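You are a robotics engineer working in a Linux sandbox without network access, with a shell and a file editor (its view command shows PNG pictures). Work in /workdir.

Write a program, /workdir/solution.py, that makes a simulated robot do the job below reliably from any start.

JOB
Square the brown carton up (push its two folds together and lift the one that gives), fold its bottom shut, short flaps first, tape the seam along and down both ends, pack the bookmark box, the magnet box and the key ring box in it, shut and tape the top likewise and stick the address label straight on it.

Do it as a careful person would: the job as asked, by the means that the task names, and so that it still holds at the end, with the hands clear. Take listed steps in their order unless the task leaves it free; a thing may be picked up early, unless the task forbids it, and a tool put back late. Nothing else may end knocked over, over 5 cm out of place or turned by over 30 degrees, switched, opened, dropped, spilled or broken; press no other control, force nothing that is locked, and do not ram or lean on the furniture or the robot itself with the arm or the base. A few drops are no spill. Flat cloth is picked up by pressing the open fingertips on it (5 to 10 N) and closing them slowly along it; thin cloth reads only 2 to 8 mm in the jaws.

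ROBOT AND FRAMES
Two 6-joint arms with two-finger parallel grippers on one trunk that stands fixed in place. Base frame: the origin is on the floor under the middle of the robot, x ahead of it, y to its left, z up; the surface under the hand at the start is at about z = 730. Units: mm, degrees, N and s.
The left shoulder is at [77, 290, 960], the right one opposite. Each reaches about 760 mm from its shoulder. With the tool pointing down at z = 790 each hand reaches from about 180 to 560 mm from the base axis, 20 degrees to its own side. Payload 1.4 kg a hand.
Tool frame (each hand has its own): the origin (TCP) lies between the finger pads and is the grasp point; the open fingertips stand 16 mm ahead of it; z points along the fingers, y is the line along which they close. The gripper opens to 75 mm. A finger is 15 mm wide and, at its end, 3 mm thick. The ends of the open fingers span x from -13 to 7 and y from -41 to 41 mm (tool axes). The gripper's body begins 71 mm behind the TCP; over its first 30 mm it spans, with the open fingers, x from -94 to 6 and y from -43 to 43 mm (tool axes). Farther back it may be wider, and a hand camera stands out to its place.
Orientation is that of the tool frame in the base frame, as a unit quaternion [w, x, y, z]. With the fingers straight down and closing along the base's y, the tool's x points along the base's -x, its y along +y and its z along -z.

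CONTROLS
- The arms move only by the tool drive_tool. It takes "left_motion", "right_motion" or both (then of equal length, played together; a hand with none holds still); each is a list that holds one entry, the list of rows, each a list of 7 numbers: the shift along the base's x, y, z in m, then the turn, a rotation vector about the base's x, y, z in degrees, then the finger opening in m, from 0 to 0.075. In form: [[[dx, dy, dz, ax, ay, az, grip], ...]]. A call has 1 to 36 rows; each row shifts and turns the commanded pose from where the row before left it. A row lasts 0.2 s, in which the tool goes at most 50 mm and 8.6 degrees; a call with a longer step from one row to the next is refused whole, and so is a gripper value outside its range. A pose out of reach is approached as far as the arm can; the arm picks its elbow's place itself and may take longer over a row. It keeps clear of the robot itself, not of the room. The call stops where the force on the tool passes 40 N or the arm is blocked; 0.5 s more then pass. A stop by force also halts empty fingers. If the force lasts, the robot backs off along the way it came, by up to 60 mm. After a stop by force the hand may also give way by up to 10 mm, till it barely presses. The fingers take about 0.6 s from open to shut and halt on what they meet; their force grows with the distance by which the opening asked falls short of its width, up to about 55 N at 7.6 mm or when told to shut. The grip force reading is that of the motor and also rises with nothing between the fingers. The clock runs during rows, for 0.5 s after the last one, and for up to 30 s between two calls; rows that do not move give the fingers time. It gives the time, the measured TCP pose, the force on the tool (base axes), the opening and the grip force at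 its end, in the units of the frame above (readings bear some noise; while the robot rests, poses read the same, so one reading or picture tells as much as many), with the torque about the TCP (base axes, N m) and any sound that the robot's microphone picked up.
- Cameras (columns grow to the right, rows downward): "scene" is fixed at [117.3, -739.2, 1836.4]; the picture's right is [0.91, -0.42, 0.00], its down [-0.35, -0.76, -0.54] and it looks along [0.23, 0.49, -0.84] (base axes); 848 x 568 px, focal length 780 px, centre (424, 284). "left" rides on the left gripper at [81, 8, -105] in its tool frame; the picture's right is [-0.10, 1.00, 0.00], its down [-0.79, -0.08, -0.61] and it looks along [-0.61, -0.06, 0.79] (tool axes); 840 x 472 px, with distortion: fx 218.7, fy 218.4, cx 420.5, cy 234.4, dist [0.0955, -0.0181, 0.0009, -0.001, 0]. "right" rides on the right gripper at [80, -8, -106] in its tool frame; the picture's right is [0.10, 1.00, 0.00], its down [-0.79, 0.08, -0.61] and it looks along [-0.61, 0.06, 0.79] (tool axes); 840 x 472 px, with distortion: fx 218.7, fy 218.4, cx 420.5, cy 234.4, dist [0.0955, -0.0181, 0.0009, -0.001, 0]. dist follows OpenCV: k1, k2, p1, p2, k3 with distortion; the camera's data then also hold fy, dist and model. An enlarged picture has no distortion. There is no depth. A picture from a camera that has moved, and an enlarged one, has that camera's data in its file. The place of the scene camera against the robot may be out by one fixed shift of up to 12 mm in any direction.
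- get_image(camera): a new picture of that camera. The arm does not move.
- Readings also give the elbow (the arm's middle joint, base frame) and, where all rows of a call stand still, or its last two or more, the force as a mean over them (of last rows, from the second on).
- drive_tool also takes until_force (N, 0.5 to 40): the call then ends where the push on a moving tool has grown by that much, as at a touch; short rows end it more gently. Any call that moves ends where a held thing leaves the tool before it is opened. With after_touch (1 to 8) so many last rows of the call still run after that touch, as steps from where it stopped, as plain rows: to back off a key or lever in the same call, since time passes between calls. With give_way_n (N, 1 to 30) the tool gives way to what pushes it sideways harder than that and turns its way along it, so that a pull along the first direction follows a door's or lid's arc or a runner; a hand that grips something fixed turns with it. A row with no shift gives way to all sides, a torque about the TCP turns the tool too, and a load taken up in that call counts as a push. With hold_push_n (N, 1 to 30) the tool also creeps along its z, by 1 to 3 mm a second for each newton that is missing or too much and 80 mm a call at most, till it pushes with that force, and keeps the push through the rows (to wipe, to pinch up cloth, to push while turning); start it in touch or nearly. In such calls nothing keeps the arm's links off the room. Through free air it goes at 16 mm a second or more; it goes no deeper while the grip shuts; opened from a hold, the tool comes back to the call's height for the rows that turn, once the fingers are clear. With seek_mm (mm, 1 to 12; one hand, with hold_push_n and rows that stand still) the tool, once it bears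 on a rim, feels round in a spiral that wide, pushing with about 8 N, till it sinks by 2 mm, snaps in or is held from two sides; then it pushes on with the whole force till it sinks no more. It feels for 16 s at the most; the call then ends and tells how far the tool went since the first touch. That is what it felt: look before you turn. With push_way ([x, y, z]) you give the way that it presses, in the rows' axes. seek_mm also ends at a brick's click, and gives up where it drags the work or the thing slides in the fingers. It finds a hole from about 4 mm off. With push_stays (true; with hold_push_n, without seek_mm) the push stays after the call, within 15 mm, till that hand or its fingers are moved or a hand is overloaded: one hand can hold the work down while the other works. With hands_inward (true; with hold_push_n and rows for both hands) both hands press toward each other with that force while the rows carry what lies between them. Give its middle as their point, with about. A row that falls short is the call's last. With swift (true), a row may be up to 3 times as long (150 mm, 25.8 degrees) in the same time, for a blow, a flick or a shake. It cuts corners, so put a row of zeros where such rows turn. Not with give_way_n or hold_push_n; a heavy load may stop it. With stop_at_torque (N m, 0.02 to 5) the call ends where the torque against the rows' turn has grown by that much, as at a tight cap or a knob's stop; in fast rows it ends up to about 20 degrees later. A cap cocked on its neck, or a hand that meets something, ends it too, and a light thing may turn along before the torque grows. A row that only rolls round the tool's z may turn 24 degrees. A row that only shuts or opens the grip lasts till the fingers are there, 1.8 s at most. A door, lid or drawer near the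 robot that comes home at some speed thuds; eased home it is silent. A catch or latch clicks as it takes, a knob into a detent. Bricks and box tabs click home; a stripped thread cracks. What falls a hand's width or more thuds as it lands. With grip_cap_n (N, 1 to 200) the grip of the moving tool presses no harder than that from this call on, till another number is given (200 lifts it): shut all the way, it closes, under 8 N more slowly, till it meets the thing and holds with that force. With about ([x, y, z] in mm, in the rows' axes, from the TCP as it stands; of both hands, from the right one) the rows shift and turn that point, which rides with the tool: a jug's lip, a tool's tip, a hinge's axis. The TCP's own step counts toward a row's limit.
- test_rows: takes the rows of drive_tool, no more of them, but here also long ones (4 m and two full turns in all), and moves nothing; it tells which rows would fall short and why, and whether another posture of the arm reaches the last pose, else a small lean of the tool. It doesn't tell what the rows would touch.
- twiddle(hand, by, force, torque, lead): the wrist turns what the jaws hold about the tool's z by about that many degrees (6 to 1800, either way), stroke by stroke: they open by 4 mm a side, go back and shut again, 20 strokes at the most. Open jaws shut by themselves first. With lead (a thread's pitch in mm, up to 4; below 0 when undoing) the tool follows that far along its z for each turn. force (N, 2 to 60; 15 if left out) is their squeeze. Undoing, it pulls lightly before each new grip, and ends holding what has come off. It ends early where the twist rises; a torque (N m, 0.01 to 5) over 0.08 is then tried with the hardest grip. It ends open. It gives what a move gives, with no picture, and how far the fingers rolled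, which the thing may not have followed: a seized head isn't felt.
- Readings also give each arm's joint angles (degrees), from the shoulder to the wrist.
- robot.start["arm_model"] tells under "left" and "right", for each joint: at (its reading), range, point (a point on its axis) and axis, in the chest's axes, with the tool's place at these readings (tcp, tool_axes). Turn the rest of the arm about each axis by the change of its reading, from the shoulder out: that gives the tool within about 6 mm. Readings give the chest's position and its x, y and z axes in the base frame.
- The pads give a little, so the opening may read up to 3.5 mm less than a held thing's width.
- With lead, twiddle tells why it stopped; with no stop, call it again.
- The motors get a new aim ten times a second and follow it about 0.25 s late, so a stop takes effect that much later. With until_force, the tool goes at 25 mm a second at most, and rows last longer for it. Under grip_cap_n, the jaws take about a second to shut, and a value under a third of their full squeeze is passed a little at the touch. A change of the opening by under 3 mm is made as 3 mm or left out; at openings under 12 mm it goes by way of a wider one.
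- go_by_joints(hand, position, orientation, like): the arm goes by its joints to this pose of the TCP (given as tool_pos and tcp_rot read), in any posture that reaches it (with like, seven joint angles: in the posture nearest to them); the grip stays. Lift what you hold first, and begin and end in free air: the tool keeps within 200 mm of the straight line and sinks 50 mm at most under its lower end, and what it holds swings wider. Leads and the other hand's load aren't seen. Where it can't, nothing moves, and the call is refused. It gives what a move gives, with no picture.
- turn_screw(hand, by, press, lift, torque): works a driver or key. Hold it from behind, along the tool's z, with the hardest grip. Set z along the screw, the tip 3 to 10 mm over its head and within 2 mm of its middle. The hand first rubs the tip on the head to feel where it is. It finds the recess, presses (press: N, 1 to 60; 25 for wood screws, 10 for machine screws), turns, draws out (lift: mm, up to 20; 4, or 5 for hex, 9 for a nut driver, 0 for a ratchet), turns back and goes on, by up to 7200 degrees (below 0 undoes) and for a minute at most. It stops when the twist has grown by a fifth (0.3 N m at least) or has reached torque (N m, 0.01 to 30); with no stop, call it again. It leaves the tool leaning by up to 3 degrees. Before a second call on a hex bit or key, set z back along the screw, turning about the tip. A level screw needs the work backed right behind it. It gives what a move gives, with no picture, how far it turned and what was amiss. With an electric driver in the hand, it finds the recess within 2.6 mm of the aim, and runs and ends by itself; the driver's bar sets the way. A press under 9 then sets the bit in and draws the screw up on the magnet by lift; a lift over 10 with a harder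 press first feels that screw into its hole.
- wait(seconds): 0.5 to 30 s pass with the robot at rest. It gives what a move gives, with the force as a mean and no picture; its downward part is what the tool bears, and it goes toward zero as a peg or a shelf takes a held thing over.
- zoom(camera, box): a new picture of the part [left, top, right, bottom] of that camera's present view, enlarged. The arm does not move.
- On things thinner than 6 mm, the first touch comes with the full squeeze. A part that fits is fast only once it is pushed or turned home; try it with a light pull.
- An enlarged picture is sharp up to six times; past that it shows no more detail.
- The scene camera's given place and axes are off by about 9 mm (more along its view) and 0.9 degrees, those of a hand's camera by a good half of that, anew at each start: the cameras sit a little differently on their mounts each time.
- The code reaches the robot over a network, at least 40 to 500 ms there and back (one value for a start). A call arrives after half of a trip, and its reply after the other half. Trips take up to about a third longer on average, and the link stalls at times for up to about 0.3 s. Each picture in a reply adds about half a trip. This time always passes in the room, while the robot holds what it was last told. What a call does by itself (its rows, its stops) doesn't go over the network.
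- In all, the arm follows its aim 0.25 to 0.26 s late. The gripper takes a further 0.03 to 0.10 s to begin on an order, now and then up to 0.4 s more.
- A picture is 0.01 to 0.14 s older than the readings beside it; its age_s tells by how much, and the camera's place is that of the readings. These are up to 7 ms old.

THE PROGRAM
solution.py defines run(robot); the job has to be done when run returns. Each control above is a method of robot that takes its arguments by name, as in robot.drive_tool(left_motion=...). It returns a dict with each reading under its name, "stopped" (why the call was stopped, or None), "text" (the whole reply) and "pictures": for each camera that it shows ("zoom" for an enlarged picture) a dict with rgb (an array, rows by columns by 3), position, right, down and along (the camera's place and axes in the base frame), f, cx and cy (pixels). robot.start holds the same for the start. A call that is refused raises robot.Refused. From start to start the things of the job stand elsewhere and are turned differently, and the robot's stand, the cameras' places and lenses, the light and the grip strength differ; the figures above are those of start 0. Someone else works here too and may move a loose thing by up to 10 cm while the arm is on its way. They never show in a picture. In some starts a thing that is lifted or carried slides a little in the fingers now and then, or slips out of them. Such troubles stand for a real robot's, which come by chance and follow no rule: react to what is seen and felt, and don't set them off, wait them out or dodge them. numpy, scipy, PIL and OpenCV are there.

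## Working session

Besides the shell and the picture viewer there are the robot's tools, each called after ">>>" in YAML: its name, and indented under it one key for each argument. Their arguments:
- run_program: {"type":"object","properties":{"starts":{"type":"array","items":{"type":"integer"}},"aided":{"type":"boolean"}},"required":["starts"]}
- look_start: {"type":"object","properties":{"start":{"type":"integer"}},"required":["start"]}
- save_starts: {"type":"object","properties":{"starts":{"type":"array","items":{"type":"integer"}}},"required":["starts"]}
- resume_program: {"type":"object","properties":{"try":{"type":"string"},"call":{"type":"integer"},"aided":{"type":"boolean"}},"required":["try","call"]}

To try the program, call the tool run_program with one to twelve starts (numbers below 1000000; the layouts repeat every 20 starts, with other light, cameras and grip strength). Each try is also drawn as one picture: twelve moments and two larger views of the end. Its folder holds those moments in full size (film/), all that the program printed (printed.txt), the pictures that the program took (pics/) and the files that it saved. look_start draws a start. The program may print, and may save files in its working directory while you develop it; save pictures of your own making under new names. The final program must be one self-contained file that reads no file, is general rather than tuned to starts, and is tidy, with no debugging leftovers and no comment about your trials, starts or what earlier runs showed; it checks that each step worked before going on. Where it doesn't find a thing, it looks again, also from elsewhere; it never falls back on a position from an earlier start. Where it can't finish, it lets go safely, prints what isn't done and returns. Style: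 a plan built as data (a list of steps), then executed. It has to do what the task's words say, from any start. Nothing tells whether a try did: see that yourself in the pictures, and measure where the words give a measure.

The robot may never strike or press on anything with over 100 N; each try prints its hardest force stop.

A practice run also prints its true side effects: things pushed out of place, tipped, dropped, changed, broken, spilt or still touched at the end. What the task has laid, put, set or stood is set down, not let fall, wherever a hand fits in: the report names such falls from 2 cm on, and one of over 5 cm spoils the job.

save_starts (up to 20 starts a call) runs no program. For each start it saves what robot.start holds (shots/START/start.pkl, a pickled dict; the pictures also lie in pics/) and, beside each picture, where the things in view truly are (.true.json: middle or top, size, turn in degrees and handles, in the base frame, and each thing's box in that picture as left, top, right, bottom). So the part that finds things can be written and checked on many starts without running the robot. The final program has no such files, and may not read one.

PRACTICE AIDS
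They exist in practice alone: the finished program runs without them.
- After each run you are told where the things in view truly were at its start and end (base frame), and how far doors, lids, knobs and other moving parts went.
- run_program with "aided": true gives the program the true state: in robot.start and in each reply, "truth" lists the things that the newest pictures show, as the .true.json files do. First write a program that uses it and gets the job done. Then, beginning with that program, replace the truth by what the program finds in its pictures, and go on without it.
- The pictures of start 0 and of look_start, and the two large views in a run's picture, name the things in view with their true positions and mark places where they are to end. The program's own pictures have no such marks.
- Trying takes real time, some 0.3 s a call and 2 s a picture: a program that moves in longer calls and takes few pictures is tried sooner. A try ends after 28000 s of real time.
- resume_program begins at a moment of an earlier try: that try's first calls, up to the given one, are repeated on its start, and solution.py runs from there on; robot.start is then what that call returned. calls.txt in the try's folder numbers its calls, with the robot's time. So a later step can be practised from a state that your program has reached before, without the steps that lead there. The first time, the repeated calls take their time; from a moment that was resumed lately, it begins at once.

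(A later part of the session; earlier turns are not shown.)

```bash
cd /workdir/dev; cat > q3.py <<'E'
from off import *
r='088_start2'
M=metas(r)
job=obj(r,'state21')
ims=[]
for p in (75,76,78,80,91,93):
    v=views_of(r,job.rig,[k for k,m in enumerate(M) if m['number']==p])[0]
    ims.append(v.rgb[:330,100:740])
save(tile(ims,2))
E
python3 q3.py; cat ../fin/k_turn.py; W=170 ./T 088_start2 10 | grep -v see | head -30
```

```text
# ---------------------------------------------------------------- turning the carton over

def best_tool(job, usual, moments, floor=-math.inf, enough=12):
    """Of the tool orientations round a usual heading, tilt and roll: the one that suits the moments, and the margin."""
    tools = (leaning(*np.add(usual, change)) for change in nearest_first(both_ways(20, 2), both_ways(10, 1), both_ways(30, 1)))
    return best(tools, lambda tool, low: job.rig.ease(moments(tool), [CARTON], max(low, floor)), enough)


def steering_tip(carton, hand, tool, off=0):
    """The fingertips on a long wall, where they turn the carton to the left."""
    return tip_at(carton.at(SIDE[hand] * (86.4 + off), SIDE[hand] * 70, 15), tool)


def steering_tools(job, target, floor=-math.inf):
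    def moments(hand, tool):
        return [{hand: steering_tip(job.carton, hand, tool, 25).up(60)},
                *({hand: steering_tip(place, hand, tool), "at": place} for place in (job.carton, target))]
    return {hand: best_tool(job, usual, partial(moments, hand), floor) for hand, usual in ((LEFT, (-100, 50, -150)), (RIGHT, (80, 40, 150)))}


def steer(job, target):
    """Turns and slides the upright carton between two fingertips."""
    rig, tools = job.rig, steering_tools(job, target)

    def tips(place, off=0, up=0):
        return {hand: steering_tip(place, hand, tools[hand][0], off).up(up) for hand in HANDS}

    job.approach(CARTON, tips(job.carton, 25, 60))
    rig.move(tips(job.carton, 25))
    rig.settle(*HANDS)
    rig.move(*(tips(place) for place in [job.carton, *between(job.carton, target, 4)]), speed=8)
    job.carton = target
    rig.move(tips(target, 25), tips(target, 25, 60))
    if not job.glance(CARTON, HANDS, spans={"x": 21, "y": 21, "yaw": 12}):
        job.find(CARTON, RIGHT)


def tipped(carton, angle):
    """The carton, standing on its flaps, tipped about the lower edge of the near one."""
    rotation = carton.rotation @ ry(-angle)
    return replace(carton, centre=carton.at(-83.4, 0, -131) + rotation @ (83.4, 0, 131), rotation=rotation)


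def lying(carton):
    """The carton once it has been tipped onto its near wall, with its open end as the one to be worked on."""
    return Carton(tipped(carton, 90).centre, rz(carton.yaw + 180) @ ry(-90), under=90.0).resting()


def tipping_push(carton, tool, angle, off=0):
    return tip_at(tipped(carton, angle).at(86.4 + off, 0, 37), tool)


def foot_stop(carton, tool, off=0):
    return tip_at(carton.at(-88.4 - off, 0, -123), tool)


def receiver(carton, angle, back=0):
    """The right fingers under the upper edge of the near wall."""
    rotation = sideways(carton.yaw - 15, np.interp(angle, (70, 85), (15, 30)), 1)
    point = tipped(carton, angle).at(-83.4, 0, 53) + (22 - back) * rotation[:, 2] - 6 * UP
    return tip_at(at_height(point, max(point[2], TABLE_Z + 7)), rotation)


def tipping_tools(job, carton, floor=-math.inf):
    def pushes(tool):
        return [{LEFT: tipping_push(carton, tool, angle), "at": tipped(carton, angle)} for angle in (0, 20, 40)]

    def stops(tool):
        return [{RIGHT: foot_stop(carton, tool), "at": tipped(carton, 20)}, {RIGHT: foot_stop(carton, tool, 40).up(60)}]

    return {LEFT: best_tool(job, (-80, 50, -90), pushes, floor), RIGHT: best_tool(job, (60, 60, 90), stops, floor)}


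def packing_stands(carton):
    spots = nearest_first(both_ways(20, 2), both_ways(20, 2), both_ways(10, 1))
    upright = Carton(vec(0, 0, 0), np.eye(3), under=carton.under).resting()
    return [upright.placed(vec(400 + x, -200 + y, 0), yaw - 165) for x, y, yaw in spots]


def second_raisings(job, carton, count=12):
    stands = [stand for stand in packing_stands(carton) if job.space(stand, CARTON) > 25][:count]
    pinches = nearest_first((-30, 0, -60), (30, 45, 15), (20, 28, 35))
    return (raising(carton, stand, along, skew, dip, -1) for stand in stands for along, skew, dip in pinches)


def turning_ease(job, carton, floor):
    moments = [{RIGHT: receiver(carton, angle, back)} for angle, back in ((44, 40), (44, 0), (70, 0), (85, 0), (85, 45))]
    least = carton_ease(job, moments, [tipped(carton, angle) for angle in (0, 45, 90)], floor)
    for tools in (tipping_tools, steering_tools):
        if least > floor:
            least = min(least, *(margin for _, margin in tools(job, carton, floor).values()))
    if least > floor:
        ways = second_raisings(job, lying(carton), 1)
        least = min(least, best(ways, lambda way, low: raising_ease(job, way, max(low, floor)), least)[1])
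    return least


def set_sideways(job):
    """Turns the carton until it can be tipped to the right."""
    job.find(CARTON, RIGHT)
    spots = nearest_first(both_ways(15, 2), both_ways(20, 2), both_ways(6, 1))
    target = choose((job.carton.placed(vec(400 + x, -50 + y, 0), 78 + yaw) for x, y, yaw in spots),
                    partial(turning_ease, job), "turn the carton over", enough=10, least=-2)
    for _ in range(3):
        if abs(wrap(job.carton.yaw - target.yaw)) < 7 and norm(job.carton.centre - target.centre) < 25:
            return
        steer(job, target)


def tip_over(job):
    """Tips the carton with the left hand and lowers it onto its side with the right."""
    rig = job.rig
    (push_tool, _), (stop_tool, _) = tipping_tools(job, job.carton).values()
    job.approach(CARTON, {LEFT: tipping_push(job.carton, push_tool, 0, 25), RIGHT: foot_stop(job.carton, stop_tool, 40).up(60)})
    carton = job.carton
    push, stop = partial(tipping_push, carton, push_tool), partial(foot_stop, carton, stop_tool)
    rig.move({LEFT: push(0, 20), RIGHT: stop(20).up(6)})
    rig.settle(*HANDS)
    rig.move({RIGHT: stop()}, speed=8)
    rig.move(*({LEFT: push(angle)} for angle in range(0, 21, 5)), speed=6)
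    rig.move({RIGHT: stop(20).back(70)}, {RIGHT: receiver(carton, 44, 40)})
    rig.settle(RIGHT)
    rig.move({RIGHT: receiver(carton, 44)}, speed=15)
    rig.move(*({LEFT: push(angle)} for angle in range(25, 41, 5)), speed=6)
    rig.move({LEFT: push(40, 30)})
    rig.move(*({RIGHT: receiver(carton, angle)} for angle in range(50, 86, 5)), speed=8)
    rig.move({RIGHT: receiver(carton, 85, 45)}, speed=5)
    job.carton = lying(carton)
    rig.move({RIGHT: rig[RIGHT].aim.up(100)})
    job.find(CARTON, LEFT, SIDES, {"x": 21, "y": 21, "yaw": 12})


def stand_on_bottom(job):
    if not job.carton.upright:
        raise_carton(job, LEFT, partial(second_raisings, job))
        job.carton = job.carton.turned_about()
    job.park(LEFT)
    job.find(CARTON, RIGHT, SIDES, {"x": 21, "y": 21, "yaw": 12})
== 10 set the carton sideways
#401 view_from/t R[395,-136,1064] F[2,0,1] g75 c[442,-101,861] w89 b:90,90,90,90 t:-1,0,-1,1 
#402 view_from/t R[399,-137,1070] F[-2,0,-2] g75  
#404 approach/t L[463,24,937] F[-3,1,0] g0  
#405 approach/t L[458,26,933] F[3,-1,-1] g0  
#406 approach/t R[424,-235,939] F[1,0,0] g0  
#407 approach/t R[424,-235,936] F[0,0,1] g0  
#410 steer/m L[453,28,874] F[1,0,1] g0 R[429,-235,875] F[-1,0,0] g0  
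#411 steer/s L[456,28,874] F[1,0,0] g0 R[429,-235,875] F[-2,1,0] g0  
#412 steer/s L[458,28,876] F[-3,0,0] g0 R[429,-234,876] F[1,0,0] g0  
#413 steer/m L[351,50,876] F[1,0,-2] g0 R[449,-148,876] F[1,-1,-1] g0 c[459,-58,861] w89 b:90,90,90,90 t:-1,0,-1,1 
#414 steer/m L[355,76,935] F[0,0,-1] g0 R[446,-174,935] F[0,0,-1] g0  
#417 park/t L[202,508,1026] F[0,0,-1] g75  
#418 park/t L[200,500,1023] F[0,1,0] g75  
#419 view_from/t R[353,-70,1070] F[-1,-2,-1] g75  
#421 approach/t L[412,58,930] F[0,0,0] g0  
#422 approach/t L[417,61,936] F[0,1,0] g0  
#423 approach/t R[500,-187,938] F[0,-1,0] g0  
#426 steer/m L[418,63,876] F[1,1,1] g0 R[506,-187,876] F[0,0,0] g0  
#427 steer/s L[417,62,876] F[1,0,0] g0 R[505,-187,876] F[1,-1,1] g0  
#428 steer/s R[502,-185,875] F[2,-2,0] g0  
#429 steer/m L[350,49,876] F[1,0,-1] g0 R[447,-149,875] F[3,-1,0] g0 c[458,-60,861] w89 b:90,90,90,90 t:-1,0,0,1 
#430 steer/m L[353,75,933] F[0,-1,-1] g0 R[444,-173,933] F[0,0,0] g0  
#433 park/t L[203,502,1025] F[0,1,0] g74  
#434 view_from/t R[356,-69,1067] F[0,0,-1] g75  
#435 view_from/t R[351,-73,1070] F[3,1,2] g75  
#437 approach/t L[414,61,936] F[0,0,0] g0  
#438 approach/t R[496,-192,937] F[0,0,1] g0  
#439 approach/t R[499,-186,936] F[0,1,1] g0  
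#442 steer/m L[416,62,878] F[1,-1,0] g0 R[504,-184,877] F[0,0,0] g0  
```

View /workdir/w/a.png

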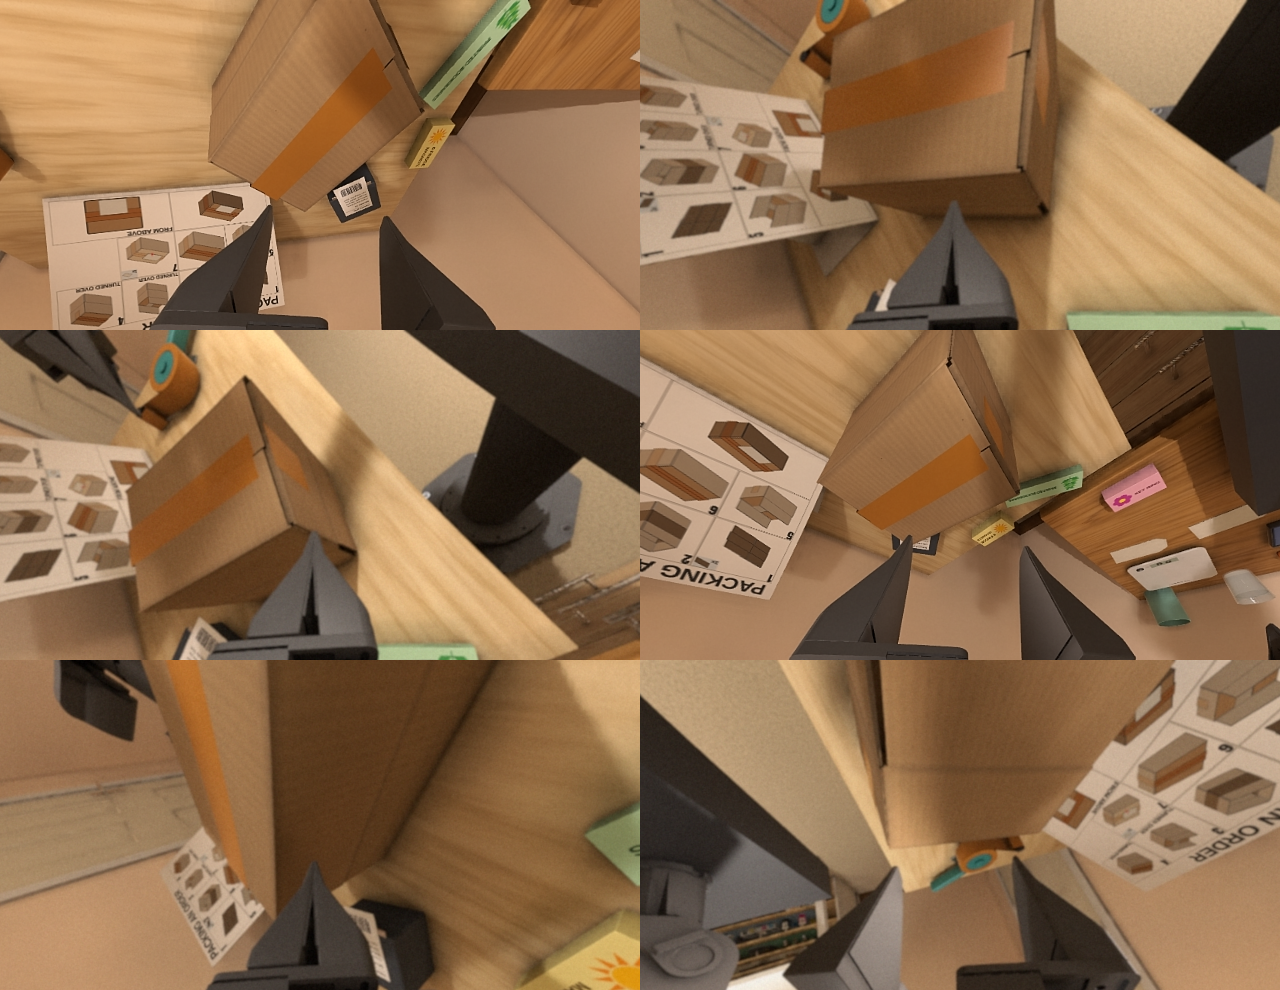

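```bash
cd /workdir/dev; cat ed.py; grep -h "out of reach" ../runs/08[5-8]*/log.txt | sed 's/.*>> *//' | cut -c1-260 | sort | uniq -c | sort -rn | head -12; cat ../fin/g_clear.py ../fin/l_pack.py
```

```text
import os
def sub(f,a,b):
    f=f if '/' in f else '/workdir/fin/'+[n for n in sorted(os.listdir('/workdir/fin')) if n.startswith(f)][0]
    s=open(f).read(); assert s.count(a)==1,(f,s.count(a),a); open(f,'w').write(s.replace(a,b))
      2 PRINT Trying to square the carton up: left hand out of reach, approached as far as the arm can: row 22 (row 22: the arm would meet the robot's body.
      2 PRINT Trying to square the carton up: left hand out of reach, approached as far as the arm can: row 21 (row 21: the arm would meet the robot's body.
      1 right hand out of reach, approached as far as the arm can: row 31 (row 31: joint 6 at its end (1 is at the shoulder); short by 8.0 mm and 3.0 degrees) heard: snap stops so far: 1, the hardest at 43 N
      1 right hand out of reach, approached as far as the arm can: row 1 (row 1: the arm would meet the other arm; short by 6.0 mm and 2.0 degrees) stops so far: 1, the hardest at 43 N stopped in row 2 (left hand): the force on the tool passed its limit at 43 N (the r
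      1 right hand out of reach, approached as far as the arm can: row 1 (row 1: the arm would meet the other arm; short by 4.0 mm and 1.0 degrees)
      1 left hand out of reach, approached as far as the arm can: row 7 (row 7: the arm can't take that pose from this posture; short by 9.0 mm and 2.0 degrees)
      1 left hand out of reach, approached as far as the arm can: row 3 (row 3: the arm would meet the other arm; short by 4.0 mm and 0.0 degrees)
      1 left hand out of reach, approached as far as the arm can: row 23 (row 23: the arm would meet the other arm; short by 36.0 mm and 6.0 degrees)
      1 left hand out of reach, approached as far as the arm can: row 22 (row 22: the arm would meet the robot's body; short by 6.0 mm and 1.0 degrees)
      1 left hand out of reach, approached as far as the arm can: row 22 (row 22: the arm would meet the robot's body; short by 3.0 mm and 0.0 degrees)
      1 left hand out of reach, approached as far as the arm can: row 21 (row 21: the arm would meet the robot's body; short by 5.0 mm and 1.0 degrees)
      1 left hand out of reach, approached as far as the arm can: row 21 (row 21: the arm would meet the robot's body; short by 4.0 mm and 1.0 degrees)


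# ---------------------------------------------------------------- picking things up and making room

WORK_EDGE = 85  # the carton is worked on to the right of this y
GUN_EDGE = -520  # the tape gun waits to the right of this y
GRASP_HEIGHT = 22
LEAN_LIFT = 0.6  # mm per degree, which keeps the lower finger off the table
Grasp = namedtuple("Grasp", "tilt offset flip lean rise", defaults=(0,))
Grasp.__doc__ = """How a box is taken across its width: the tool's tilt and place along it, its heading, its
lean across it, and how much higher than usual it stays."""
BOX_GRASPS = [Grasp(*values, lean) for lean in (0, 12, -12) for values in nearest_first(both_ways(10, 4), (0, 15, -15), (0, 180))]


def box_aim(box, grasp):
    """The open hand round a box."""
    height = box.floor + GRASP_HEIGHT - 0.1 * abs(grasp.tilt) + LEAN_LIFT * abs(grasp.lean) + grasp.rise
    rotation = box.rotation @ rx(grasp.lean) @ leaning(grasp.flip, grasp.tilt)
    return Aim(at_height(box.at(grasp.offset, 0, 0), height), rotation, min(75.0, box.size[1] + 18 + 0.5 * abs(grasp.lean)))


def grasp_ease(job, hand, name, box, grasp, floor):
    aim = box_aim(box, grasp)
    least = job.rig.ease([{hand: aim}, {hand: aim.up(60)}], [name], floor)
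    if box.floor < TABLE_Z + 15:
        tips = np.array([aim.point + aim.rotation @ (x, y * (aim.grip / 2 + 3), 0) for x in (-15, 3) for y in (1, -1)])
        least = min(least, gaps(tips, stacked([job.things["table"].desk()])).min())
    return least


def pick_box(job, hand, name, grasp):
    rig = job.rig
    job.approach(name, {hand: box_aim(job.things[name], grasp).up(60).gripping(75.0)})
    box = job.things[name]
    aim = box_aim(box, grasp)
    rig.move({hand: aim.up(38)})
    rig.settle(hand)
    if rig.move({hand: aim}, speed=5, touch=7):
        rig.move({hand: aim.up(60)})
        job.find(name, hand)
        raise Trouble(f"the fingers met something beside the {name}")
    rig.settle(hand)
    rig.grip([hand], 0.0, 14)
    if not -7 < rig[hand].gap() - box.size[1] < 3 + 0.5 * abs(grasp.lean):
        rig.grip([hand], aim.grip)
        rig.move({hand: aim.up(60)})
        raise Trouble(f"the {name} is not between the fingers")
    job.take(hand, name, box_aim(box, grasp._replace(lean=0)).up(LEAN_LIFT * abs(grasp.lean)), box.size[1] - 2)
    rig.move({hand: rig[hand].aim.up(55)}, speed=12)


def set_down(job, hand, target):
    """Lowers what the hand holds onto the target's place and lets go of it."""
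    rig, arm = job.rig, job.rig[hand]
    aim = arm.cargo.aim_for(target)
    rig.move({hand: aim.up(14)}, speed=12)
    arm.correct(0.85, UP)
    rig.move({hand: aim.up(6)}, speed=4)
    rig.move({hand: aim}, speed=3, grip_cap_n=14)
    opening = min(75.0, job.loads[hand].gap + (38 if isinstance(target, Gun) else 20))
    job.leave(hand, target)
    rig.grip([hand], opening)
    rig.move({hand: arm.aim.up(75)}, loose=True)


def put_back(job, hand):
    """Sets the hand's load down where it was taken from."""
    origin = job.loads[hand].origin
    job.rig.travel({hand: job.rig[hand].cargo.aim_for(origin).up(60)}, speed=30)
    set_down(job, hand, origin)


def move_box(job, hand, name, target, grasp):
    rig = job.rig
    job.park(OTHER[hand])
    pick_box(job, hand, name, grasp)
    there = box_aim(target, grasp._replace(lean=0))
    rig.travel({hand: there.up(55).gripping(0.0)}, speed=30)
    set_down(job, hand, target)
    rig.grip([hand], 75.0)
    if not job.glance(name, [hand]):
        job.find(name, hand)


def best_move(job, hand, name, targets, enough=12):
    """The first of the targets that a box can be moved to with ease: the target and grasp, and the margin."""
    grasps = ((grasp, grasp_ease(job, hand, name, job.things[name], grasp, 2)) for grasp in BOX_GRASPS)
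    grasps = list(itertools.islice(((grasp, margin) for grasp, margin in grasps if margin > 2), 30))

    def score(option, floor):
        target, (grasp, margin) = option
        return margin if margin <= floor else min(margin, grasp_ease(job, hand, name, target, grasp._replace(lean=0), floor))

    option, margin = best(itertools.product(targets, grasps), score, min(enough, max([0] + [m for _, m in grasps])))
    return option and (option[0], option[1][0]), margin


def box_places(job, name):
    """Free places for a box left of the work, the most out of the way first."""
    box, table = job.things[name], job.things["table"]
    solids, places = job.rig.solids("table", name), []
    for x, y, yaw in itertools.product(range(30, 400, 15), range(-220, 170, 12), (0, 90, 30, -30)):
        place = box.laid(table, table.at(x, y, 0), yaw)
        local = (place.outline - table.centre) @ table.rotation
        if place.floor > TABLE_Z + 15:
            safe = local[:, 0].max() < 205 and x < 165 and local[:, 1].min() > 5 and y > 45
        else:
            safe = table.overhang(place.outline) < 12 and gaps(place.outline, stacked([table.desk()])).min() > 12
        jaws = np.array([place.at(k, side * (box.size[1] / 2 + 14), 0) for k in (-15, 15) for side in (1, -1)])
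        if (safe and place.outline[:, 1].min() > WORK_EDGE + 15 and place.centre[0] > 215
                and gaps(place.outline, solids).min() > 19 and gaps(jaws, solids).min() > 10):
            places.append((max(-y, y / 2 + 60) + 0.15 * x + 0.2 * abs(yaw), place))
    places = [place for _, place in sorted(places, key=lambda entry: entry[0])][:120]
    return [place.placed(place.centre, place.yaw + flip) for place in places for flip in (0, 180)]


def staging(job, names):
    """Moves that get these boxes out of the way one after the other, or None."""
    before, moves = dict(job.things), []
    for name in names:
        move, margin = best_move(job, LEFT, name, box_places(job, name))
        if margin < 2:
            break
        moves.append((name, *move))
        job.things[name] = move[0]
    job.things.update(before)
    return moves if len(moves) == len(names) else None


def clearing(job):
    """The fewest moves that make room for the carton."""
    in_the_way = {name for name in BOXES if job.things[name].outline[:, 1].min() < WORK_EDGE}
    for order in (order for count in range(4) for order in itertools.permutations(BOXES, count)):
        moves = staging(job, order) if in_the_way <= set(order) else None
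        if moves is not None:
            return moves
    raise Trouble("there is no room to set the boxes aside")


def clear_boxes(job):
    """Sets the boxes that lie in the way of the carton aside, to the left."""
    for name, target, grasp in clearing(job):
        move_box(job, LEFT, name, target, grasp)


# -- the tape gun

def gun_aim(gun, along, tool):
    return Aim(gun.at(along, -17, 0), gun.rotation @ tool, 60.0)


def carrying_grasp(gun, along=-60, tilt=10):
    return gun_aim(gun, along, leaning(0, tilt))


def working_grasp(gun, tilt=18):
    return gun_aim(gun, -38, leaning(0, tilt, 180))


def gun_moments(aim):
    return [{RIGHT: aim}, {RIGHT: aim.up(90)}]


def pick_gun(job, grasp):
    rig = job.rig
    job.find(GUN, RIGHT)
    job.approach(GUN, {RIGHT: grasp(job.things[GUN]).up(90).gripping(75.0)})
    aim = grasp(job.things[GUN])
    rig.move({RIGHT: aim.up(45)})
    rig.settle(RIGHT)
    if rig.move({RIGHT: aim}, speed=5, touch=7):
        rig.move({RIGHT: aim.up(90)})
        raise Trouble("the fingers met something beside the tape gun's handle")
    rig.settle(RIGHT)
    rig.grip([RIGHT], 0.0)
    if not 17 < rig[RIGHT].gap() < 26:
        rig.grip([RIGHT], aim.grip)
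        rig.move({RIGHT: aim.up(90)})
        raise Trouble("the tape gun's handle is not between the fingers")
    job.take(RIGHT, GUN, rig[RIGHT].here(), rig[RIGHT].gap())


def shift_gun(job, target):
    """Carries the gun, just off the table, to another place."""
    rig, gun = job.rig, job.things[GUN]
    grasp = choose(itertools.product((-60, -85, -110), (0, 10, 20, 30, 38, -10)), lambda grasp, floor: rig.ease(
        [moment for place in (gun, target) for moment in gun_moments(carrying_grasp(place, *grasp))], [GUN], floor),
        "move the tape gun", enough=12)
    pick_gun(job, lambda place: carrying_grasp(place, *grasp))
    cargo, lifted = rig[RIGHT].cargo, rig[RIGHT].aim.up(18)
    job.gun_home = job.gun_home or job.loads[RIGHT].origin
    rig.move({RIGHT: lifted}, {RIGHT: cargo.aim_for(target).up(18)}, speed=10, turn=4)
    set_down(job, RIGHT, target)
    job.find(GUN, RIGHT)
    if displacement(job.things[GUN], target) > 25:
        raise Trouble("the tape gun is not where it was to be set down")


def ready_gun(job):
    """Lays the gun out of the carton's way, turned so that it can be taken for taping."""
    gun = job.things[GUN]

    def score(place, floor):
        moments = gun_moments(carrying_grasp(place)) + gun_moments(working_grasp(place))
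        return min(job.rig.ease(moments, [GUN], floor), job.space(place, GUN, overhang=70),
                   GUN_EDGE + 25 - place.outline[:, 1].max())

    spots = itertools.product(range(280, 480, 20), range(-700, -520, 20), (35, 45, 55))
    places = sorted((gun.placed(vec(x, y, 0), yaw) for x, y, yaw in spots), key=lambda place: displacement(gun, place))
    job.park(LEFT)
    shift_gun(job, choose(places, score, "lay the tape gun ready"))


def return_gun(job):
    job.park(LEFT)
    shift_gun(job, job.things[GUN].placed(job.gun_home.centre, job.gun_home.yaw))


# ---------------------------------------------------------------- packing

Berth = namedtuple("Berth", "across along end lean")
Berth.__doc__ = """A box's place on the carton's floor, the end of the carton that the fingers point to, and
their lean across it, which keeps the wrist off the far flap."""
BERTHS = {"bookmark box": Berth(-33, 0, 1, 0), "magnet box": Berth(38, -45, -1, 14), "key ring box": Berth(38, 58, 1, 14)}
CARTON_FLOOR = -47


def packing_grasp(name):
    """The box is held off its middle, so that the gripper stays in the middle of the carton."""
    berth = BERTHS[name]
    return Grasp(15, 29 - berth.along * berth.end, 0, 0, BOXES[name][0][2] - 23)


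def berthed(carton, name, up=0):
    """A box in its berth; or, leaning, above it and nearer the carton's middle."""
    berth, size = BERTHS[name], BOXES[name][0]
    across, lean = berth.across * np.interp(up, (40, 100), (1, 0.5)), berth.lean * (up > 0)
    height = CARTON_FLOOR + size[2] / 2 + size[1] / 2 * abs(cos_sin(lean)[1]) + up
    return Box(carton.at(across, berth.along, height), carton.rotation @ ry(-lean) @ rz(90 * berth.end), size)


def lies_in(carton, box):
    across, along, height = (box.centre - carton.centre) @ carton.rotation
    return abs(across) < 75 and abs(along) < 105 and height < 35


def facing_right_hand(box):
    """The box, seen so that its x points away from the right shoulder."""
    return box.placed(box.centre, wrap(box.yaw, heading(box.centre - SHOULDER[RIGHT]), 180))


def handing_ease(job, name, box, floor):
    box = facing_right_hand(box)
    least = grasp_ease(job, RIGHT, name, box, packing_grasp(name), floor)
    return min(least, job.rig.ease([{RIGHT: box_aim(box, packing_grasp(name)).up(130)}], [name], floor))


def hand_over(job, name):
    """Has the left hand lay a box where the right hand can take it, unless it lies there."""
    if handing_ease(job, name, job.things[name], 8) > 8:
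        return
    spots = nearest_first(both_ways(25, 3), both_ways(20, 3), (0, 25, 50))
    places = (job.things[name].laid(job.things["table"], vec(350 + x, y, 0), yaw) for x, y, yaw in spots)
    places = list(itertools.islice((place for place in places if job.space(place, name) > 22 and handing_ease(job, name, place, 14) > 14), 12))
    move, margin = best_move(job, LEFT, name, [place.placed(place.centre, place.yaw + flip) for place in places for flip in (0, 180)])
    if margin < 2:
        raise Trouble(f"the {name} can't be taken where it lies")
    move_box(job, LEFT, name, *move)


def lower_into_carton(job, name):
    """Takes the box that the right hand holds down into its berth, lets go of it and comes out again."""
    rig, arm = job.rig, job.rig[RIGHT]

    def over(up, grip=0.0):
        return {RIGHT: held.aim_for(berthed(job.carton, name, up), grip)}

    held = arm.cargo
    job.approach(CARTON, over(200), SIDES)
    job.sight_load(RIGHT, [RIGHT], ("pitch", "turn"))
    held = arm.cargo
    rig.move(over(200))
    rig.settle(RIGHT)
    if not rig.move(over(100), over(40), speed=5, touch=8):
        rig.settle(RIGHT)
        rig.move(over(3), speed=4, touch=6)
    height = arm.here().tcp[2] - over(1)[RIGHT].tcp[2]
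    way_out = [up for up in (40, 100, 190) if up > height] or [200]
    if height > 36:
        rig.move(*map(over, way_out), speed=14)
        raise Trouble(f"something stopped the {name} on its way into the carton")
    job.leave(RIGHT, berthed(job.carton, name))
    opening = held.size[1] + 9
    rig.grip([RIGHT], opening)
    rig.move(*(over(up, opening) for up in way_out), speed=14, loose=True)


def pack(job, name):
    if not lies_in(job.carton, job.things[name]):
        hand_over(job, name)
        job.park(LEFT)
        job.things[name] = facing_right_hand(job.things[name])
        pick_box(job, RIGHT, name, packing_grasp(name))
        lower_into_carton(job, name)
    if not job.glance(name, [RIGHT], ["z", "pitch"], {"x": 14, "y": 14}):
        job.find(name, RIGHT)
    if not lies_in(job.carton, job.things[name]):
        raise Trouble(f"the {name} is not in the carton")
    del job.things[name]


def bring_before(job):
    """Sets the packed carton before the robot."""
    carry(job, folding_place(job))
```

```bash
cd /workdir/dev; cat > /tmp/e.py <<'E'
import sys; sys.path.insert(0,'/workdir/dev')
from ed import sub
# A prise
sub('h','''    rig.move({LEFT: holder.up(6)})
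    rig.settle(LEFT)
    lifter = rig.feel_down(RIGHT, 30).up(3)
    rig.move({RIGHT: lifter}, *({LEFT: holder.moved(turn @ shift)} for shift in ((22, 0, 6), (24, 0, 0))), speed=4, loose=True)
    rig.move({LEFT: holder.moved(turn @ (24, 0, 2)).pushing(-14 * UP)}, speed=4)
    for reach in (24, 31, 38):''','''    rig.move(*({LEFT: holder.moved(turn @ shift)} for shift in ((0, 0, 7), (22, 0, 7), (24, 0, 0))), speed=4, loose=True)
    lifter = rig.feel_down(RIGHT, 30).up(3)
    rig.move({LEFT: holder.moved(turn @ (24, 0, 2)).pushing(-12 * UP), RIGHT: lifter}, speed=4)
    for reach in (18, 25, 32, 39):''')
# C
sub('h','((100, 10), (111, 8), (122, 6), (105, 8), (88, 9), (75, 8))','((100, 10), (111, 8), (122, 6), (OVER_SHEAR, 6), (120, 6), (105, 8), (88, 9), (75, 8))')
sub('h','(122, (0, 0, 0)), (OPEN_SHEAR','(OVER_SHEAR, (0, 0, 0)), (OPEN_SHEAR')
sub('h','''OPEN_SHEAR = 62  # about where a squared carton comes to rest
''','''OVER_SHEAR = 133  # card springs back: so far past square is the carton bent
OPEN_SHEAR = 64  # about where it then comes to rest
''')
sub('i','''    """The fingertips of both hands on the outside of the short flaps; they lie low at first, so as not to slide."""
    squaring, tilt = np.interp(angle, (0, 22), (-3, 4)) * (carton.under < 45), np.interp(angle, (15, 60), (55, 30))
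    return {hand: tip_at(carton.on_flap(hand, angle, 60, -4 * SIDE[hand] - squaring, lift) + up * UP,
                         rz(carton.yaw) @ ry(-12) @ leaning(-90 * SIDE[hand], tilt), 40.0) for hand in HANDS}''',
'''    """The fingers of both hands on the short flaps. At first their slanting edges bear down too, which steadies the carton."""
    tilt, lean = np.interp(angle, (0, 22, 45), (8, 19, 30)), np.interp(angle, (22, 60), (20, 12))
    return {hand: tip_at(carton.on_flap(hand, angle, 60, -6 * SIDE[hand], lift) + up * UP,
                         rz(carton.yaw) @ ry(-lean) @ leaning(-90 * SIDE[hand], tilt)) for hand in HANDS}''')
sub('i','SHEAR_PEAK, SHORT_PEAK = 152, 137','SHEAR_PEAK, SHORT_PEAK = 140, 137')
# B
sub('b','''            for hand, line in lines.items():
                self.book(self[hand], line, tracks[hand][batch[-1][0]], stop)
            if stop:
''','''            shortfalls = np.array(re.findall(r"short by ([0-9.]+) mm and ([0-9.]+) degrees", reply["text"]), float)
            slight = not reply["stopped"] and len(shortfalls) and (shortfalls <= SLIGHT).all()
            for hand, line in lines.items():
                self.book(self[hand], line, tracks[hand][batch[-1][0]], stop if not slight or f"{hand} hand" in stop else None)
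                self[hand].aim = tracks[hand][batch[-1][0]] if slight else self[hand].aim
            if stop and not slight:
''')
sub('b','''REACH_PER_DEGREE =''','''SLIGHT = (7, 3)  # by so many mm and degrees a row may fall short
REACH_PER_DEGREE =''')
# E
sub('d','''    that end are folded in, under the same for all those at the other end.
''','''    that end are folded in, under the same for all those at the other end, and taped whether
    the seam at that end is.
''')
sub('d','''    under: float = 0.0
''','''    under: float = 0.0
    taped: bool = False
''')
sub('d','''        return self.folded(far=far, near=near, **{side: min(self.flap(side), 68 if far < 25 else 89) for side in HANDS})
''','''        shorts = {side: min(self.flap(side), 68 if far < 25 else 89) for side in HANDS}
        return replace(self.folded(far=far, near=near, **shorts), taped=False)
''')
sub('d','''            return self.folded(**{name: self.flap(name) + amount})''','''            return self if self.taped else self.folded(**{name: self.flap(name) + amount})''')
sub('d','''            for bend in (angle, self.under):
                sharp += [bend > 25, True, bend < 88 or side in ("far", "near"), True]''','''            for bend, taped in ((angle, self.taped), (self.under, self.under > 45)):
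                sharp += [bend > 25, True, not taped and (bend < 88 or side in ("far", "near")), True]''')
sub('e','    if carton.upright:\n        for side in HANDS if','    if carton.upright and not carton.taped:\n        for side in HANDS if')
E
python3 /tmp/e.py; cat > q3.py <<'E'
from off import *
r='088_start2'
M=metas(r)
job=obj(r,'state21')
def tape_likeness(carton, view):
    def tint(points,normal):
        colours, valid = view.sample(view.colours(), points[None])
        valid = valid[0] & (unit(view.centre - points) @ normal > 0.25)
        return colours[0], valid
    out=[]
    for name,pts,n in (('R',[(0,-113.4,52.7-h) for h in (36,28,20,12)],(0,-1,0)),('T',[(0,y,52.7) for y in range(-104,105,26)],(0,0,1)),('L',[(0,113.4,52.7-h) for h in (12,20,28,36)],(0,1,0))):
        P=np.array([carton.at(*p) for p in pts]); n=carton.rotation@n; X=carton.rotation[:,0]
        c,v=tint(P,n); a,va=tint(P+50*X,n); b,vb=tint(P-50*X,n)
        d=c-(a+b)/2
        out.append(name+' '+' '.join(f'{100*e[1]:.0f},{100*e[2]:.0f}' if ok else '-' for e,ok in zip(d,v&va&vb)))
    return ' | '.join(out)
for p in (75,76,77,78,80,82,137,138,139,140,141,142,143,144,145,146,147):
    f=sorted(glob.glob(rundir(r)+'/fit*.pkl')); q=min(int(x[-7:-4]) for x in f if int(x[-7:-4])>=p)
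    F=obj(r,f'fit{q:03d}')
    v=views_of(r,job.rig,[k for k,m in enumerate(M) if m['number']==p])[0]
    W=np.array([v.truth[n+' wall']['centre'] for n in ('left','right')],float)
    c=replace(F['fit'].thing.folded(far=90,near=90,left=90,right=90),taped=True,shear=90.); c=c.placed(W.mean(0),c.yaw)
    fit=locate(c,[v],ROBOT_BODY,NEARBY)
    print(p,v.hand[0],f'{fit.match:.2f}/{fit.seen}',truth_error(CARTON,fit.thing,v.truth)[:18],tape_likeness(fit.thing,v))
E
python3 q3.py | cut -c7-
```

```text
75 r 0.81/1328 err[2, -4, 0]~1 sh R - - - - | T 21,48 21,51 21,51 21,52 21,53 21,55 22,56 21,49 7,-0 | L - - - -
76 l 0.83/1424 err[1, 0, 0]~1 sh9 R - - - - | T 19,38 19,40 19,43 19,48 21,46 19,39 19,25 - - | L - - - -
77 r 0.86/1136 err[0, -4, 0]~1 sh R - - - - | T 22,45 20,43 20,42 20,43 21,50 21,52 - - - | L - - - -
78 l 0.90/1856 err[0, -4, 0]~1 sh R - - - - | T 23,37 19,30 16,26 18,29 19,35 19,37 21,36 23,46 1,2 | L 11,17 10,18 - -
80 r 0.86/1744 err[-2, -4, 0]~1 s R - - - - | T - - 21,54 21,54 21,54 22,54 22,57 20,56 11,3 | L - - - -
82 r 0.87/1088 err[1, -5, 0]~1 sh R - - - - | T 22,46 21,45 22,49 24,54 - - - - - | L - - - -
137 r 0.88/1360 err[1, -5, 1]~1 sh R - - - - | T 21,52 21,53 21,55 21,53 22,55 22,56 23,57 23,56 22,53 | L - - - -
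138 l 0.74/1024 err[0, -3, 1]~1 sh R - - - - | T - - - - - 21,45 19,41 19,36 20,44 | L 19,3 19,-5 22,-7 22,-12
139 r 0.88/720 err[-1, -2, 1]~2 s R - - - - | T - 20,53 22,56 17,49 19,54 - - - - | L - - - -
140 l 0.85/992 err[1, -2, 1]~1 sh R - - - - | T - 21,47 21,45 20,42 20,40 21,43 21,39 23,37 22,42 | L - - - -
141 l 0.85/1360 err[-1, -3, 1]~2 s R - - - - | T 24,48 22,48 21,48 22,42 19,33 17,19 13,7 10,0 - | L - - - -
142 l 0.81/1024 err[-4, -3, 1]~1 s R - - - - | T - - - - 20,48 18,50 17,53 21,56 26,56 | L 17,31 15,26 15,29 15,28
143 r 0.82/624 err[-2, 0, 1]~2 sh R - - - - | T 17,44 21,54 20,56 21,54 - - - - - | L - - - -
144 r 0.72/1008 err[0, -5, 1]~2 sh R - - - - | T 18,38 20,51 21,52 20,52 21,53 22,53 22,56 22,55 22,56 | L - - - -
145 r 0.93/896 err[-2, -2, 1]~1 s R - - - - | T 25,53 20,50 21,51 21,52 21,50 21,50 22,53 21,53 - | L - - - -
146 r 0.88/1200 err[-4, -4, 1]~1 s R - - - - | T 19,48 18,46 18,48 22,47 23,50 22,48 21,40 18,34 - | L - - - -
147 r 0.74/896 err[-1, -5, 1]~1 s R - - - - | T 21,48 20,50 21,50 21,53 22,54 22,57 21,58 21,50 - | L - - - -
```

```bash
cd /workdir/dev; cat > /tmp/e.py <<'E'
import sys; sys.path.insert(0,'/workdir/dev')
from ed import sub
sub('j','''              Stop(-124, 7, 2, RIGHT_END, 1), Stop(-120, 16, 4, RIGHT_END), Stop(-108, 15, 8, RIGHT_END)]
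FIRST_HALF = [Stop(along, 11.5, 10, TOP, 7) for along in (-104, -80, -55, -30, -5, 15)]
SECOND_HALF = [Stop(along, 11.5, pitch, TOP, 7) for along, pitch in ((40, 20), (62, 30), (84, 40), (104, 48))]
DOWN_THE_END = [Stop(135, 14, 50, TOP), Stop(140, -20, 50), Stop(132, -22, 50),
                *(Stop(125, height, 50, LEFT_END, 4.5) for height in (-22, -8, -25, -42)), Stop(140, -42, 50, LEFT_END)]
''','''              Stop(-124, 7, 2, RIGHT_END, 1), Stop(-120, 17, 4, RIGHT_END), Stop(-108, 17, 8)]
LANDINGS = (-97, -88, -78)
FIRST_HALF = [Stop(along, 11.5, 10, TOP, 7) for along in (-72, -45, -15, 15)]
SECOND_HALF = [Stop(along, 11.5, pitch, TOP, 7) for along, pitch in ((40, 20), (62, 30), (84, 40), (100, 48))]
DOWN_THE_END = [Stop(116, 11.5, 50, TOP, 5), Stop(138, 11.5, 50, TOP, 4), Stop(138, -2, 50), Stop(135, -14, 50),
                *(Stop(125, height, 50, LEFT_END, 4) for height in (-14, -28, -44)), Stop(140, -44, 50, LEFT_END)]
''')
sub('j','stops = (BESIDE, SET_ON[1], FIRST_HALF[0], SECOND_HALF[-1], DOWN_THE_END[0],','stops = (BESIDE, SET_ON[1], UP_THE_END[-1], SECOND_HALF[-1], DOWN_THE_END[1],')
sub('j','RIGHT: roller_aim(held, carton, DOWN_THE_END[1]), "cargo"','RIGHT: roller_aim(held, carton, DOWN_THE_END[3]), "cargo"')
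sub('j','''        job.rig.move({RIGHT: roller_aim(arm.cargo, job.carton, stop)}, speed=8, turn=4)
        arm.correct(0.7, job.carton.rotation @ (stop.against or NO_PUSH))
''','''        job.rig.move({RIGHT: roller_aim(arm.cargo, job.carton, stop)}, speed=8, turn=4)
        if norm(arm.here().point - arm.aim.point) > 28:
            raise Trouble("the tape gun has caught on something")
        arm.correct(0.7, job.carton.rotation @ (stop.against or NO_PUSH))


def land(job):
    """Sets the roller down on the top, as near to the right end as it stays there."""
    arm = job.rig[RIGHT]
    for along in LANDINGS:
        roll(job, [Stop(along, 17, 10), Stop(along, 11.5, 10, TOP, 6)])
        if arm.here().point[2] > arm.aim.point[2] - 7:
            return
        roll(job, [Stop(along - 12, 19, 10, RIGHT_END)])
    raise Trouble("the tape gun's roller finds no top to bear on")
''')
sub('j','''    roll(job, SET_ON + UP_THE_END + FIRST_HALF)
    job.holding = False
''','''    roll(job, SET_ON + UP_THE_END)
    land(job)
    roll(job, FIRST_HALF)
    job.holding = False
''')
sub('j','''    roll(job, TEAR_OFF)
''','''    job.carton = replace(carton.folded(**dict.fromkeys(SIDES, 90)), taped=True)
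    roll(job, TEAR_OFF)
''')
s=open('/workdir/fin/j_tape.py').read()
s=s[:s.index('def tape(job):')]+'''def tape(job):
    rig = job.rig
    if not job.carton.taped:
        if not job.holding:
            fold_longs(job)
        ready_gun(job)
        pick_gun(job, working_grasp)
        rig.move({RIGHT: rig[RIGHT].aim.up(90)}, speed=15)
        rig.travel({RIGHT: roller_aim(rig[RIGHT].cargo, job.carton, BESIDE)}, speed=30)
        rig.settle(RIGHT)
        job.sight_load(RIGHT, HANDS)
        lay_tape(job)
        put_back(job, RIGHT)


def bare(carton, views, face, spots):
    """How many of the spots on a face are seen to be no more orange than the card on either side of them."""
    points = np.array([[carton.at(*spot) + across * carton.rotation[:, 0] for spot in spots] for across in (0, 50, -50)])
    contrast = np.full(len(spots), -np.inf)
    for view in views:
        colours, valid = view.sample(view.colours(), points)
        valid = valid.all(0) & (unit(view.centre - points[0]) @ carton.rotation @ face < -0.2)
        contrast[valid] = np.maximum(contrast, (colours[0] - colours[1:].mean(0)) @ (0, 1, 0.15))[valid]
    return int((np.isfinite(contrast) & (contrast < 0.09)).sum())


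def check_tape(job):
    """Looks at the strip from both ends. Where part of it is missing, the seam is taped again."""
    tape(job)
    carton, views = job.carton, []
    for hand, eye in ((LEFT, (-20, 240, 220)), (RIGHT, (-150, -230, 200))):
        job.park(OTHER[hand])
        views.append(job.view_from(hand, carton.at(*eye), carton.at(0, 60 * SIDE[hand], 30)))
    if not job.accept(CARTON, locate(carton, views, job.screens(CARTON), {"x": 21, "y": 21, "yaw": 12}, ["shear"])):
        job.find(CARTON, RIGHT, afresh=True)
    faces = {"top": (TOP, [(0, along, 52.7) for along in range(-102, 103, 6)]),
             **{f"{hand} end": (face, [(0, 113.4 * SIDE[hand], height) for height in range(42, 21, -4)])
                for hand, face in ((LEFT, LEFT_END), (RIGHT, RIGHT_END))}}
    missing = [name for name, face in faces.items() if bare(job.carton, views, *face) > 1]
    if missing or not job.carton.taped:
        job.carton = replace(job.carton, taped=False)
        raise Trouble(f"tape is missing on the {' and the '.join(missing or ['flaps'])}")
'''
open('/workdir/fin/j_tape.py','w').write(s)
sub('z','Step("lay the tape gun down", lay_gun_down)','Step("check the bottom\'s tape", check_tape)')
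sub('z','Step("lay the tape gun down again", lay_gun_down)','Step("check the top\'s tape", check_tape)')
sub('g','''    rig = job.rig
    job.find(GUN, RIGHT)
    job.approach(GUN,''','''    rig = job.rig
    job.approach(GUN,''')
sub('g','''    """Lays the gun out of the carton's way, turned so that it can be taken for taping."""
    gun = job.things[GUN]
''','''    """Lays the gun out of the carton's way, turned so that it can be taken for taping, unless it lies so."""
    job.find(GUN, RIGHT)
    gun = job.things[GUN]
''')
sub('g','''    spots = itertools.product(range(280, 480, 20), range(-700, -520, 20), (35, 45, 55))
    places = sorted((gun.placed(vec(x, y, 0), yaw) for x, y, yaw in spots), key=lambda place: displacement(gun, place))
    job.park(LEFT)
    shift_gun(job, choose(places, score, "lay the tape gun ready"))
''','''    if job.gun_home is None or score(gun, 0) <= 0:
        spots = itertools.product(range(280, 480, 20), range(-700, -520, 20), (35, 45, 55))
        places = sorted((gun.placed(vec(x, y, 0), yaw) for x, y, yaw in spots), key=lambda place: displacement(gun, place))
        shift_gun(job, choose(places, score, "lay the tape gun ready"))
''')
sub('g','''def return_gun(job):
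    job.park(LEFT)
''','''def return_gun(job):
    job.find(GUN, RIGHT)
''')
# F steering
sub('k','''def steering_tip(carton, hand, tool, off=0):
    """The fingertips on a long wall, where they turn the carton to the left."""
    return tip_at(carton.at(SIDE[hand] * (86.4 + off), SIDE[hand] * 70, 15), tool)
''','''def steering_tip(carton, hand, tool, off=0, along=70):
    """The fingertips on a long wall: off its middle they turn the carton to the left."""
    return tip_at(carton.at(SIDE[hand] * (86.4 + off), SIDE[hand] * along, 15), tool)
''')
sub('k','''                *({hand: steering_tip(place, hand, tool), "at": place} for place in (job.carton, target))]''',
'''                *({hand: steering_tip(place, hand, tool, 0, along), "at": place} for place, along in
                  ((job.carton, 70), (turned, 70), (turned, 0), (target, 0)))]
    turned = job.carton.placed(job.carton.centre, target.yaw)''')
sub('k','''    """Turns and slides the upright carton between two fingertips."""
    rig, tools = job.rig, steering_tools(job, target)

    def tips(place, off=0, up=0):
        return {hand: steering_tip(place, hand, tools[hand][0], off).up(up) for hand in HANDS}
''','''    """Turns the upright carton between two fingertips, then slides it between them."""
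    rig, tools = job.rig, steering_tools(job, target)

    def tips(place, off=0, up=0, along=70):
        return {hand: steering_tip(place, hand, tools[hand][0], off, along).up(up) for hand in HANDS}
''')
sub('k','''    rig.move(*(tips(place) for place in [job.carton, *between(job.carton, target, 4)]), speed=8)
    job.carton = target
    rig.move(tips(target, 25), tips(target, 25, 60))
''','''    turned = job.carton.placed(job.carton.centre, target.yaw)
    rig.move(*(tips(place) for place in [job.carton, *between(job.carton, turned, 4)]), speed=8)
    rig.move(tips(turned, 14), tips(turned, 14, 0, 0), speed=15)
    rig.move(tips(turned, -7, 0, 0), tips(target, -7, 0, 0), tips(target, 4, 0, 0), speed=8)
    job.carton = target
    rig.move(tips(target, 25, 0, 0), tips(target, 25, 60, 0))
''')
E
python3 /tmp/e.py; cat dry3.py; grep -n "lay_gun_down" *.py ../fin/*.py | head
```

```text
"""dry3.py FIRST LAST LAYOUTS... : plans steps on a mock from the surveyed state"""
import sys; sys.path.insert(0,'/workdir/dev')
from off import *
import time,traceback,io
mod.DRY=True; mod.print=print=builtins.print
class Mock:
    class Refused(Exception): pass
    def __init__(s,job): s.job=job; s.rows=0; s.calls=0; s.n=0; s.pics=0; s.truth={}
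    def drive_tool(s,**k):
        rig=s.job.rig; r={**rig[LEFT].reading,**rig[RIGHT].reading,'stopped':None,'text':''}; s.calls+=1
        for h in HANDS:
            if h+'_motion' not in k: continue
            rows=k[h+'_motion'][0]; p,R=rig[h].sent; s.rows+=len(rows); assert 0<len(rows)<=36
            if k.get('until_force') in (4,5,6): rows=rows[:max(1,len(rows)//2)]; r['stopped']="as much as was asked; on the row's line"
            for w in rows:
                assert norm(w[:3])<.0501 and norm(w[3:6])<8.61 and 0<=w[6]<=.075,w
                p=p+np.array(w[:3])*1000; R=spin(w[3:6])@R; r[h+'_finger_gap']=w[6]*1000
            if r[h+'_finger_gap']==0:
                f=sys._getframe(); r[h+'_finger_gap']=rig[h].gap() if rig[h].cargo is not None else 3
                while f:
                    if f.f_code.co_name=='pick_box': r[h+'_finger_gap']=BOXES[f.f_locals['name']][0][1]-2
                    if f.f_code.co_name=='pick_gun': r[h+'_finger_gap']=22
                    f=f.f_back
            q,m=inverse(h,p,R); x,y,z,w=Rotation.from_matrix(R).as_quat()
            r.update({h+'_tool_pos':p,h+'_tcp_rot':[w,x,y,z],h+'_joint angles':np.insert(q,2,0)})
        return r
    def wait(s,**k): return {**s.job.rig[LEFT].reading,**s.job.rig[RIGHT].reading,'stopped':None,'text':''}
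class NoView:
    def __init__(s,rig,hand): rig.robot.pics+=1
mod.View=NoView; mod.locate=lambda t,*a,**k: Fit(t,1,1000); mod.refine=mod.locate; Job.accept=mod._accept; Job.sight_load=mod._sight; Rig.settle=lambda *a:None
_choose=mod.choose; CH=[]
def choose(options,score,what,enough=25,least=2):
    t=time.process_time(); o,m=best(options,score,enough)
    if not what.startswith('look') or m<least: CH.append(f'{"".join(w[0] for w in what.split())}:{m:.0f}'+(f'@{o.centre[0]:.0f},{o.centre[1]:.0f},{o.yaw:.0f}' if isinstance(o,Thing) else f'={o}' if isinstance(o,(int,float)) else '')+(f'({time.process_time()-t:.0f}s)' if time.process_time()-t>4 else ''))
    if m<least: raise Trouble('no room to '+what)
    return o
mod.choose=choose
def surveyed(n):
    f=sorted(g for g in glob.glob('/workdir/runs/*/state01_*.pkl') if int(g.split('start')[1].split('/')[0])%20==n and int(g.split('/')[3][:3])>=72)
    if f: return undump(open(f[-1],'rb').read())
    job=obj('072_start6','state01'); T=true_things(n); th=job.things
    if os.path.exists(f'/tmp/off/things{n}.pkl'):
        L=undump(open(f'/tmp/off/things{n}.pkl','rb').read())
        for t in L:
            name={Feeder:FEEDER,Carton:CARTON,Gun:GUN,Table:'table',Leaflet:'leaflet'}.get(type(t)) or next(k for k in BOXES if BOXES[k][0]==tuple(t.size))
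            th[name]=t
        return job
if __name__=='__main__':
  first,last=int(sys.argv[1]),int(sys.argv[2])
  for n in map(int,sys.argv[3:] or range(20)):
    job=surveyed(n) if first==1 else undump(open(f'/tmp/off/dry{n}_{first}.pkl','rb').read()) if os.path.exists(f'/tmp/off/dry{n}_{first}.pkl') else None
    if job is None: continue
    m=job.rig.robot=Mock(upgrade(job)); CH.clear(); t=time.process_time(); res='ok'
    for k in range(first,last+1):
        if os.path.exists(f'/tmp/off/dry{n}_{k+1}.pkl'): os.remove(f'/tmp/off/dry{n}_{k+1}.pkl')
    for k in range(first,last+1):
        try: PLAN[k].action(job,*PLAN[k].arguments)
        except Exception as e:
            res=f'FAIL {k} {e!r:.90} '+' '.join(f'{f.name}:{f.lineno}' for f in traceback.extract_tb(e.__traceback__)[1:][-4:]); job.rig.robot=None; dump(job,f'/tmp/off/fail{n}.pkl'); break
        job.rig.robot=None; dump(job,f'/tmp/off/dry{n}_{k+1}.pkl'); job.rig.robot=m
    print(n,res,f'{m.calls}c {m.pics}p {time.process_time()-t:.0f}s',*(CH if os.environ.get('V') or res!='ok' else []),flush=True)
```

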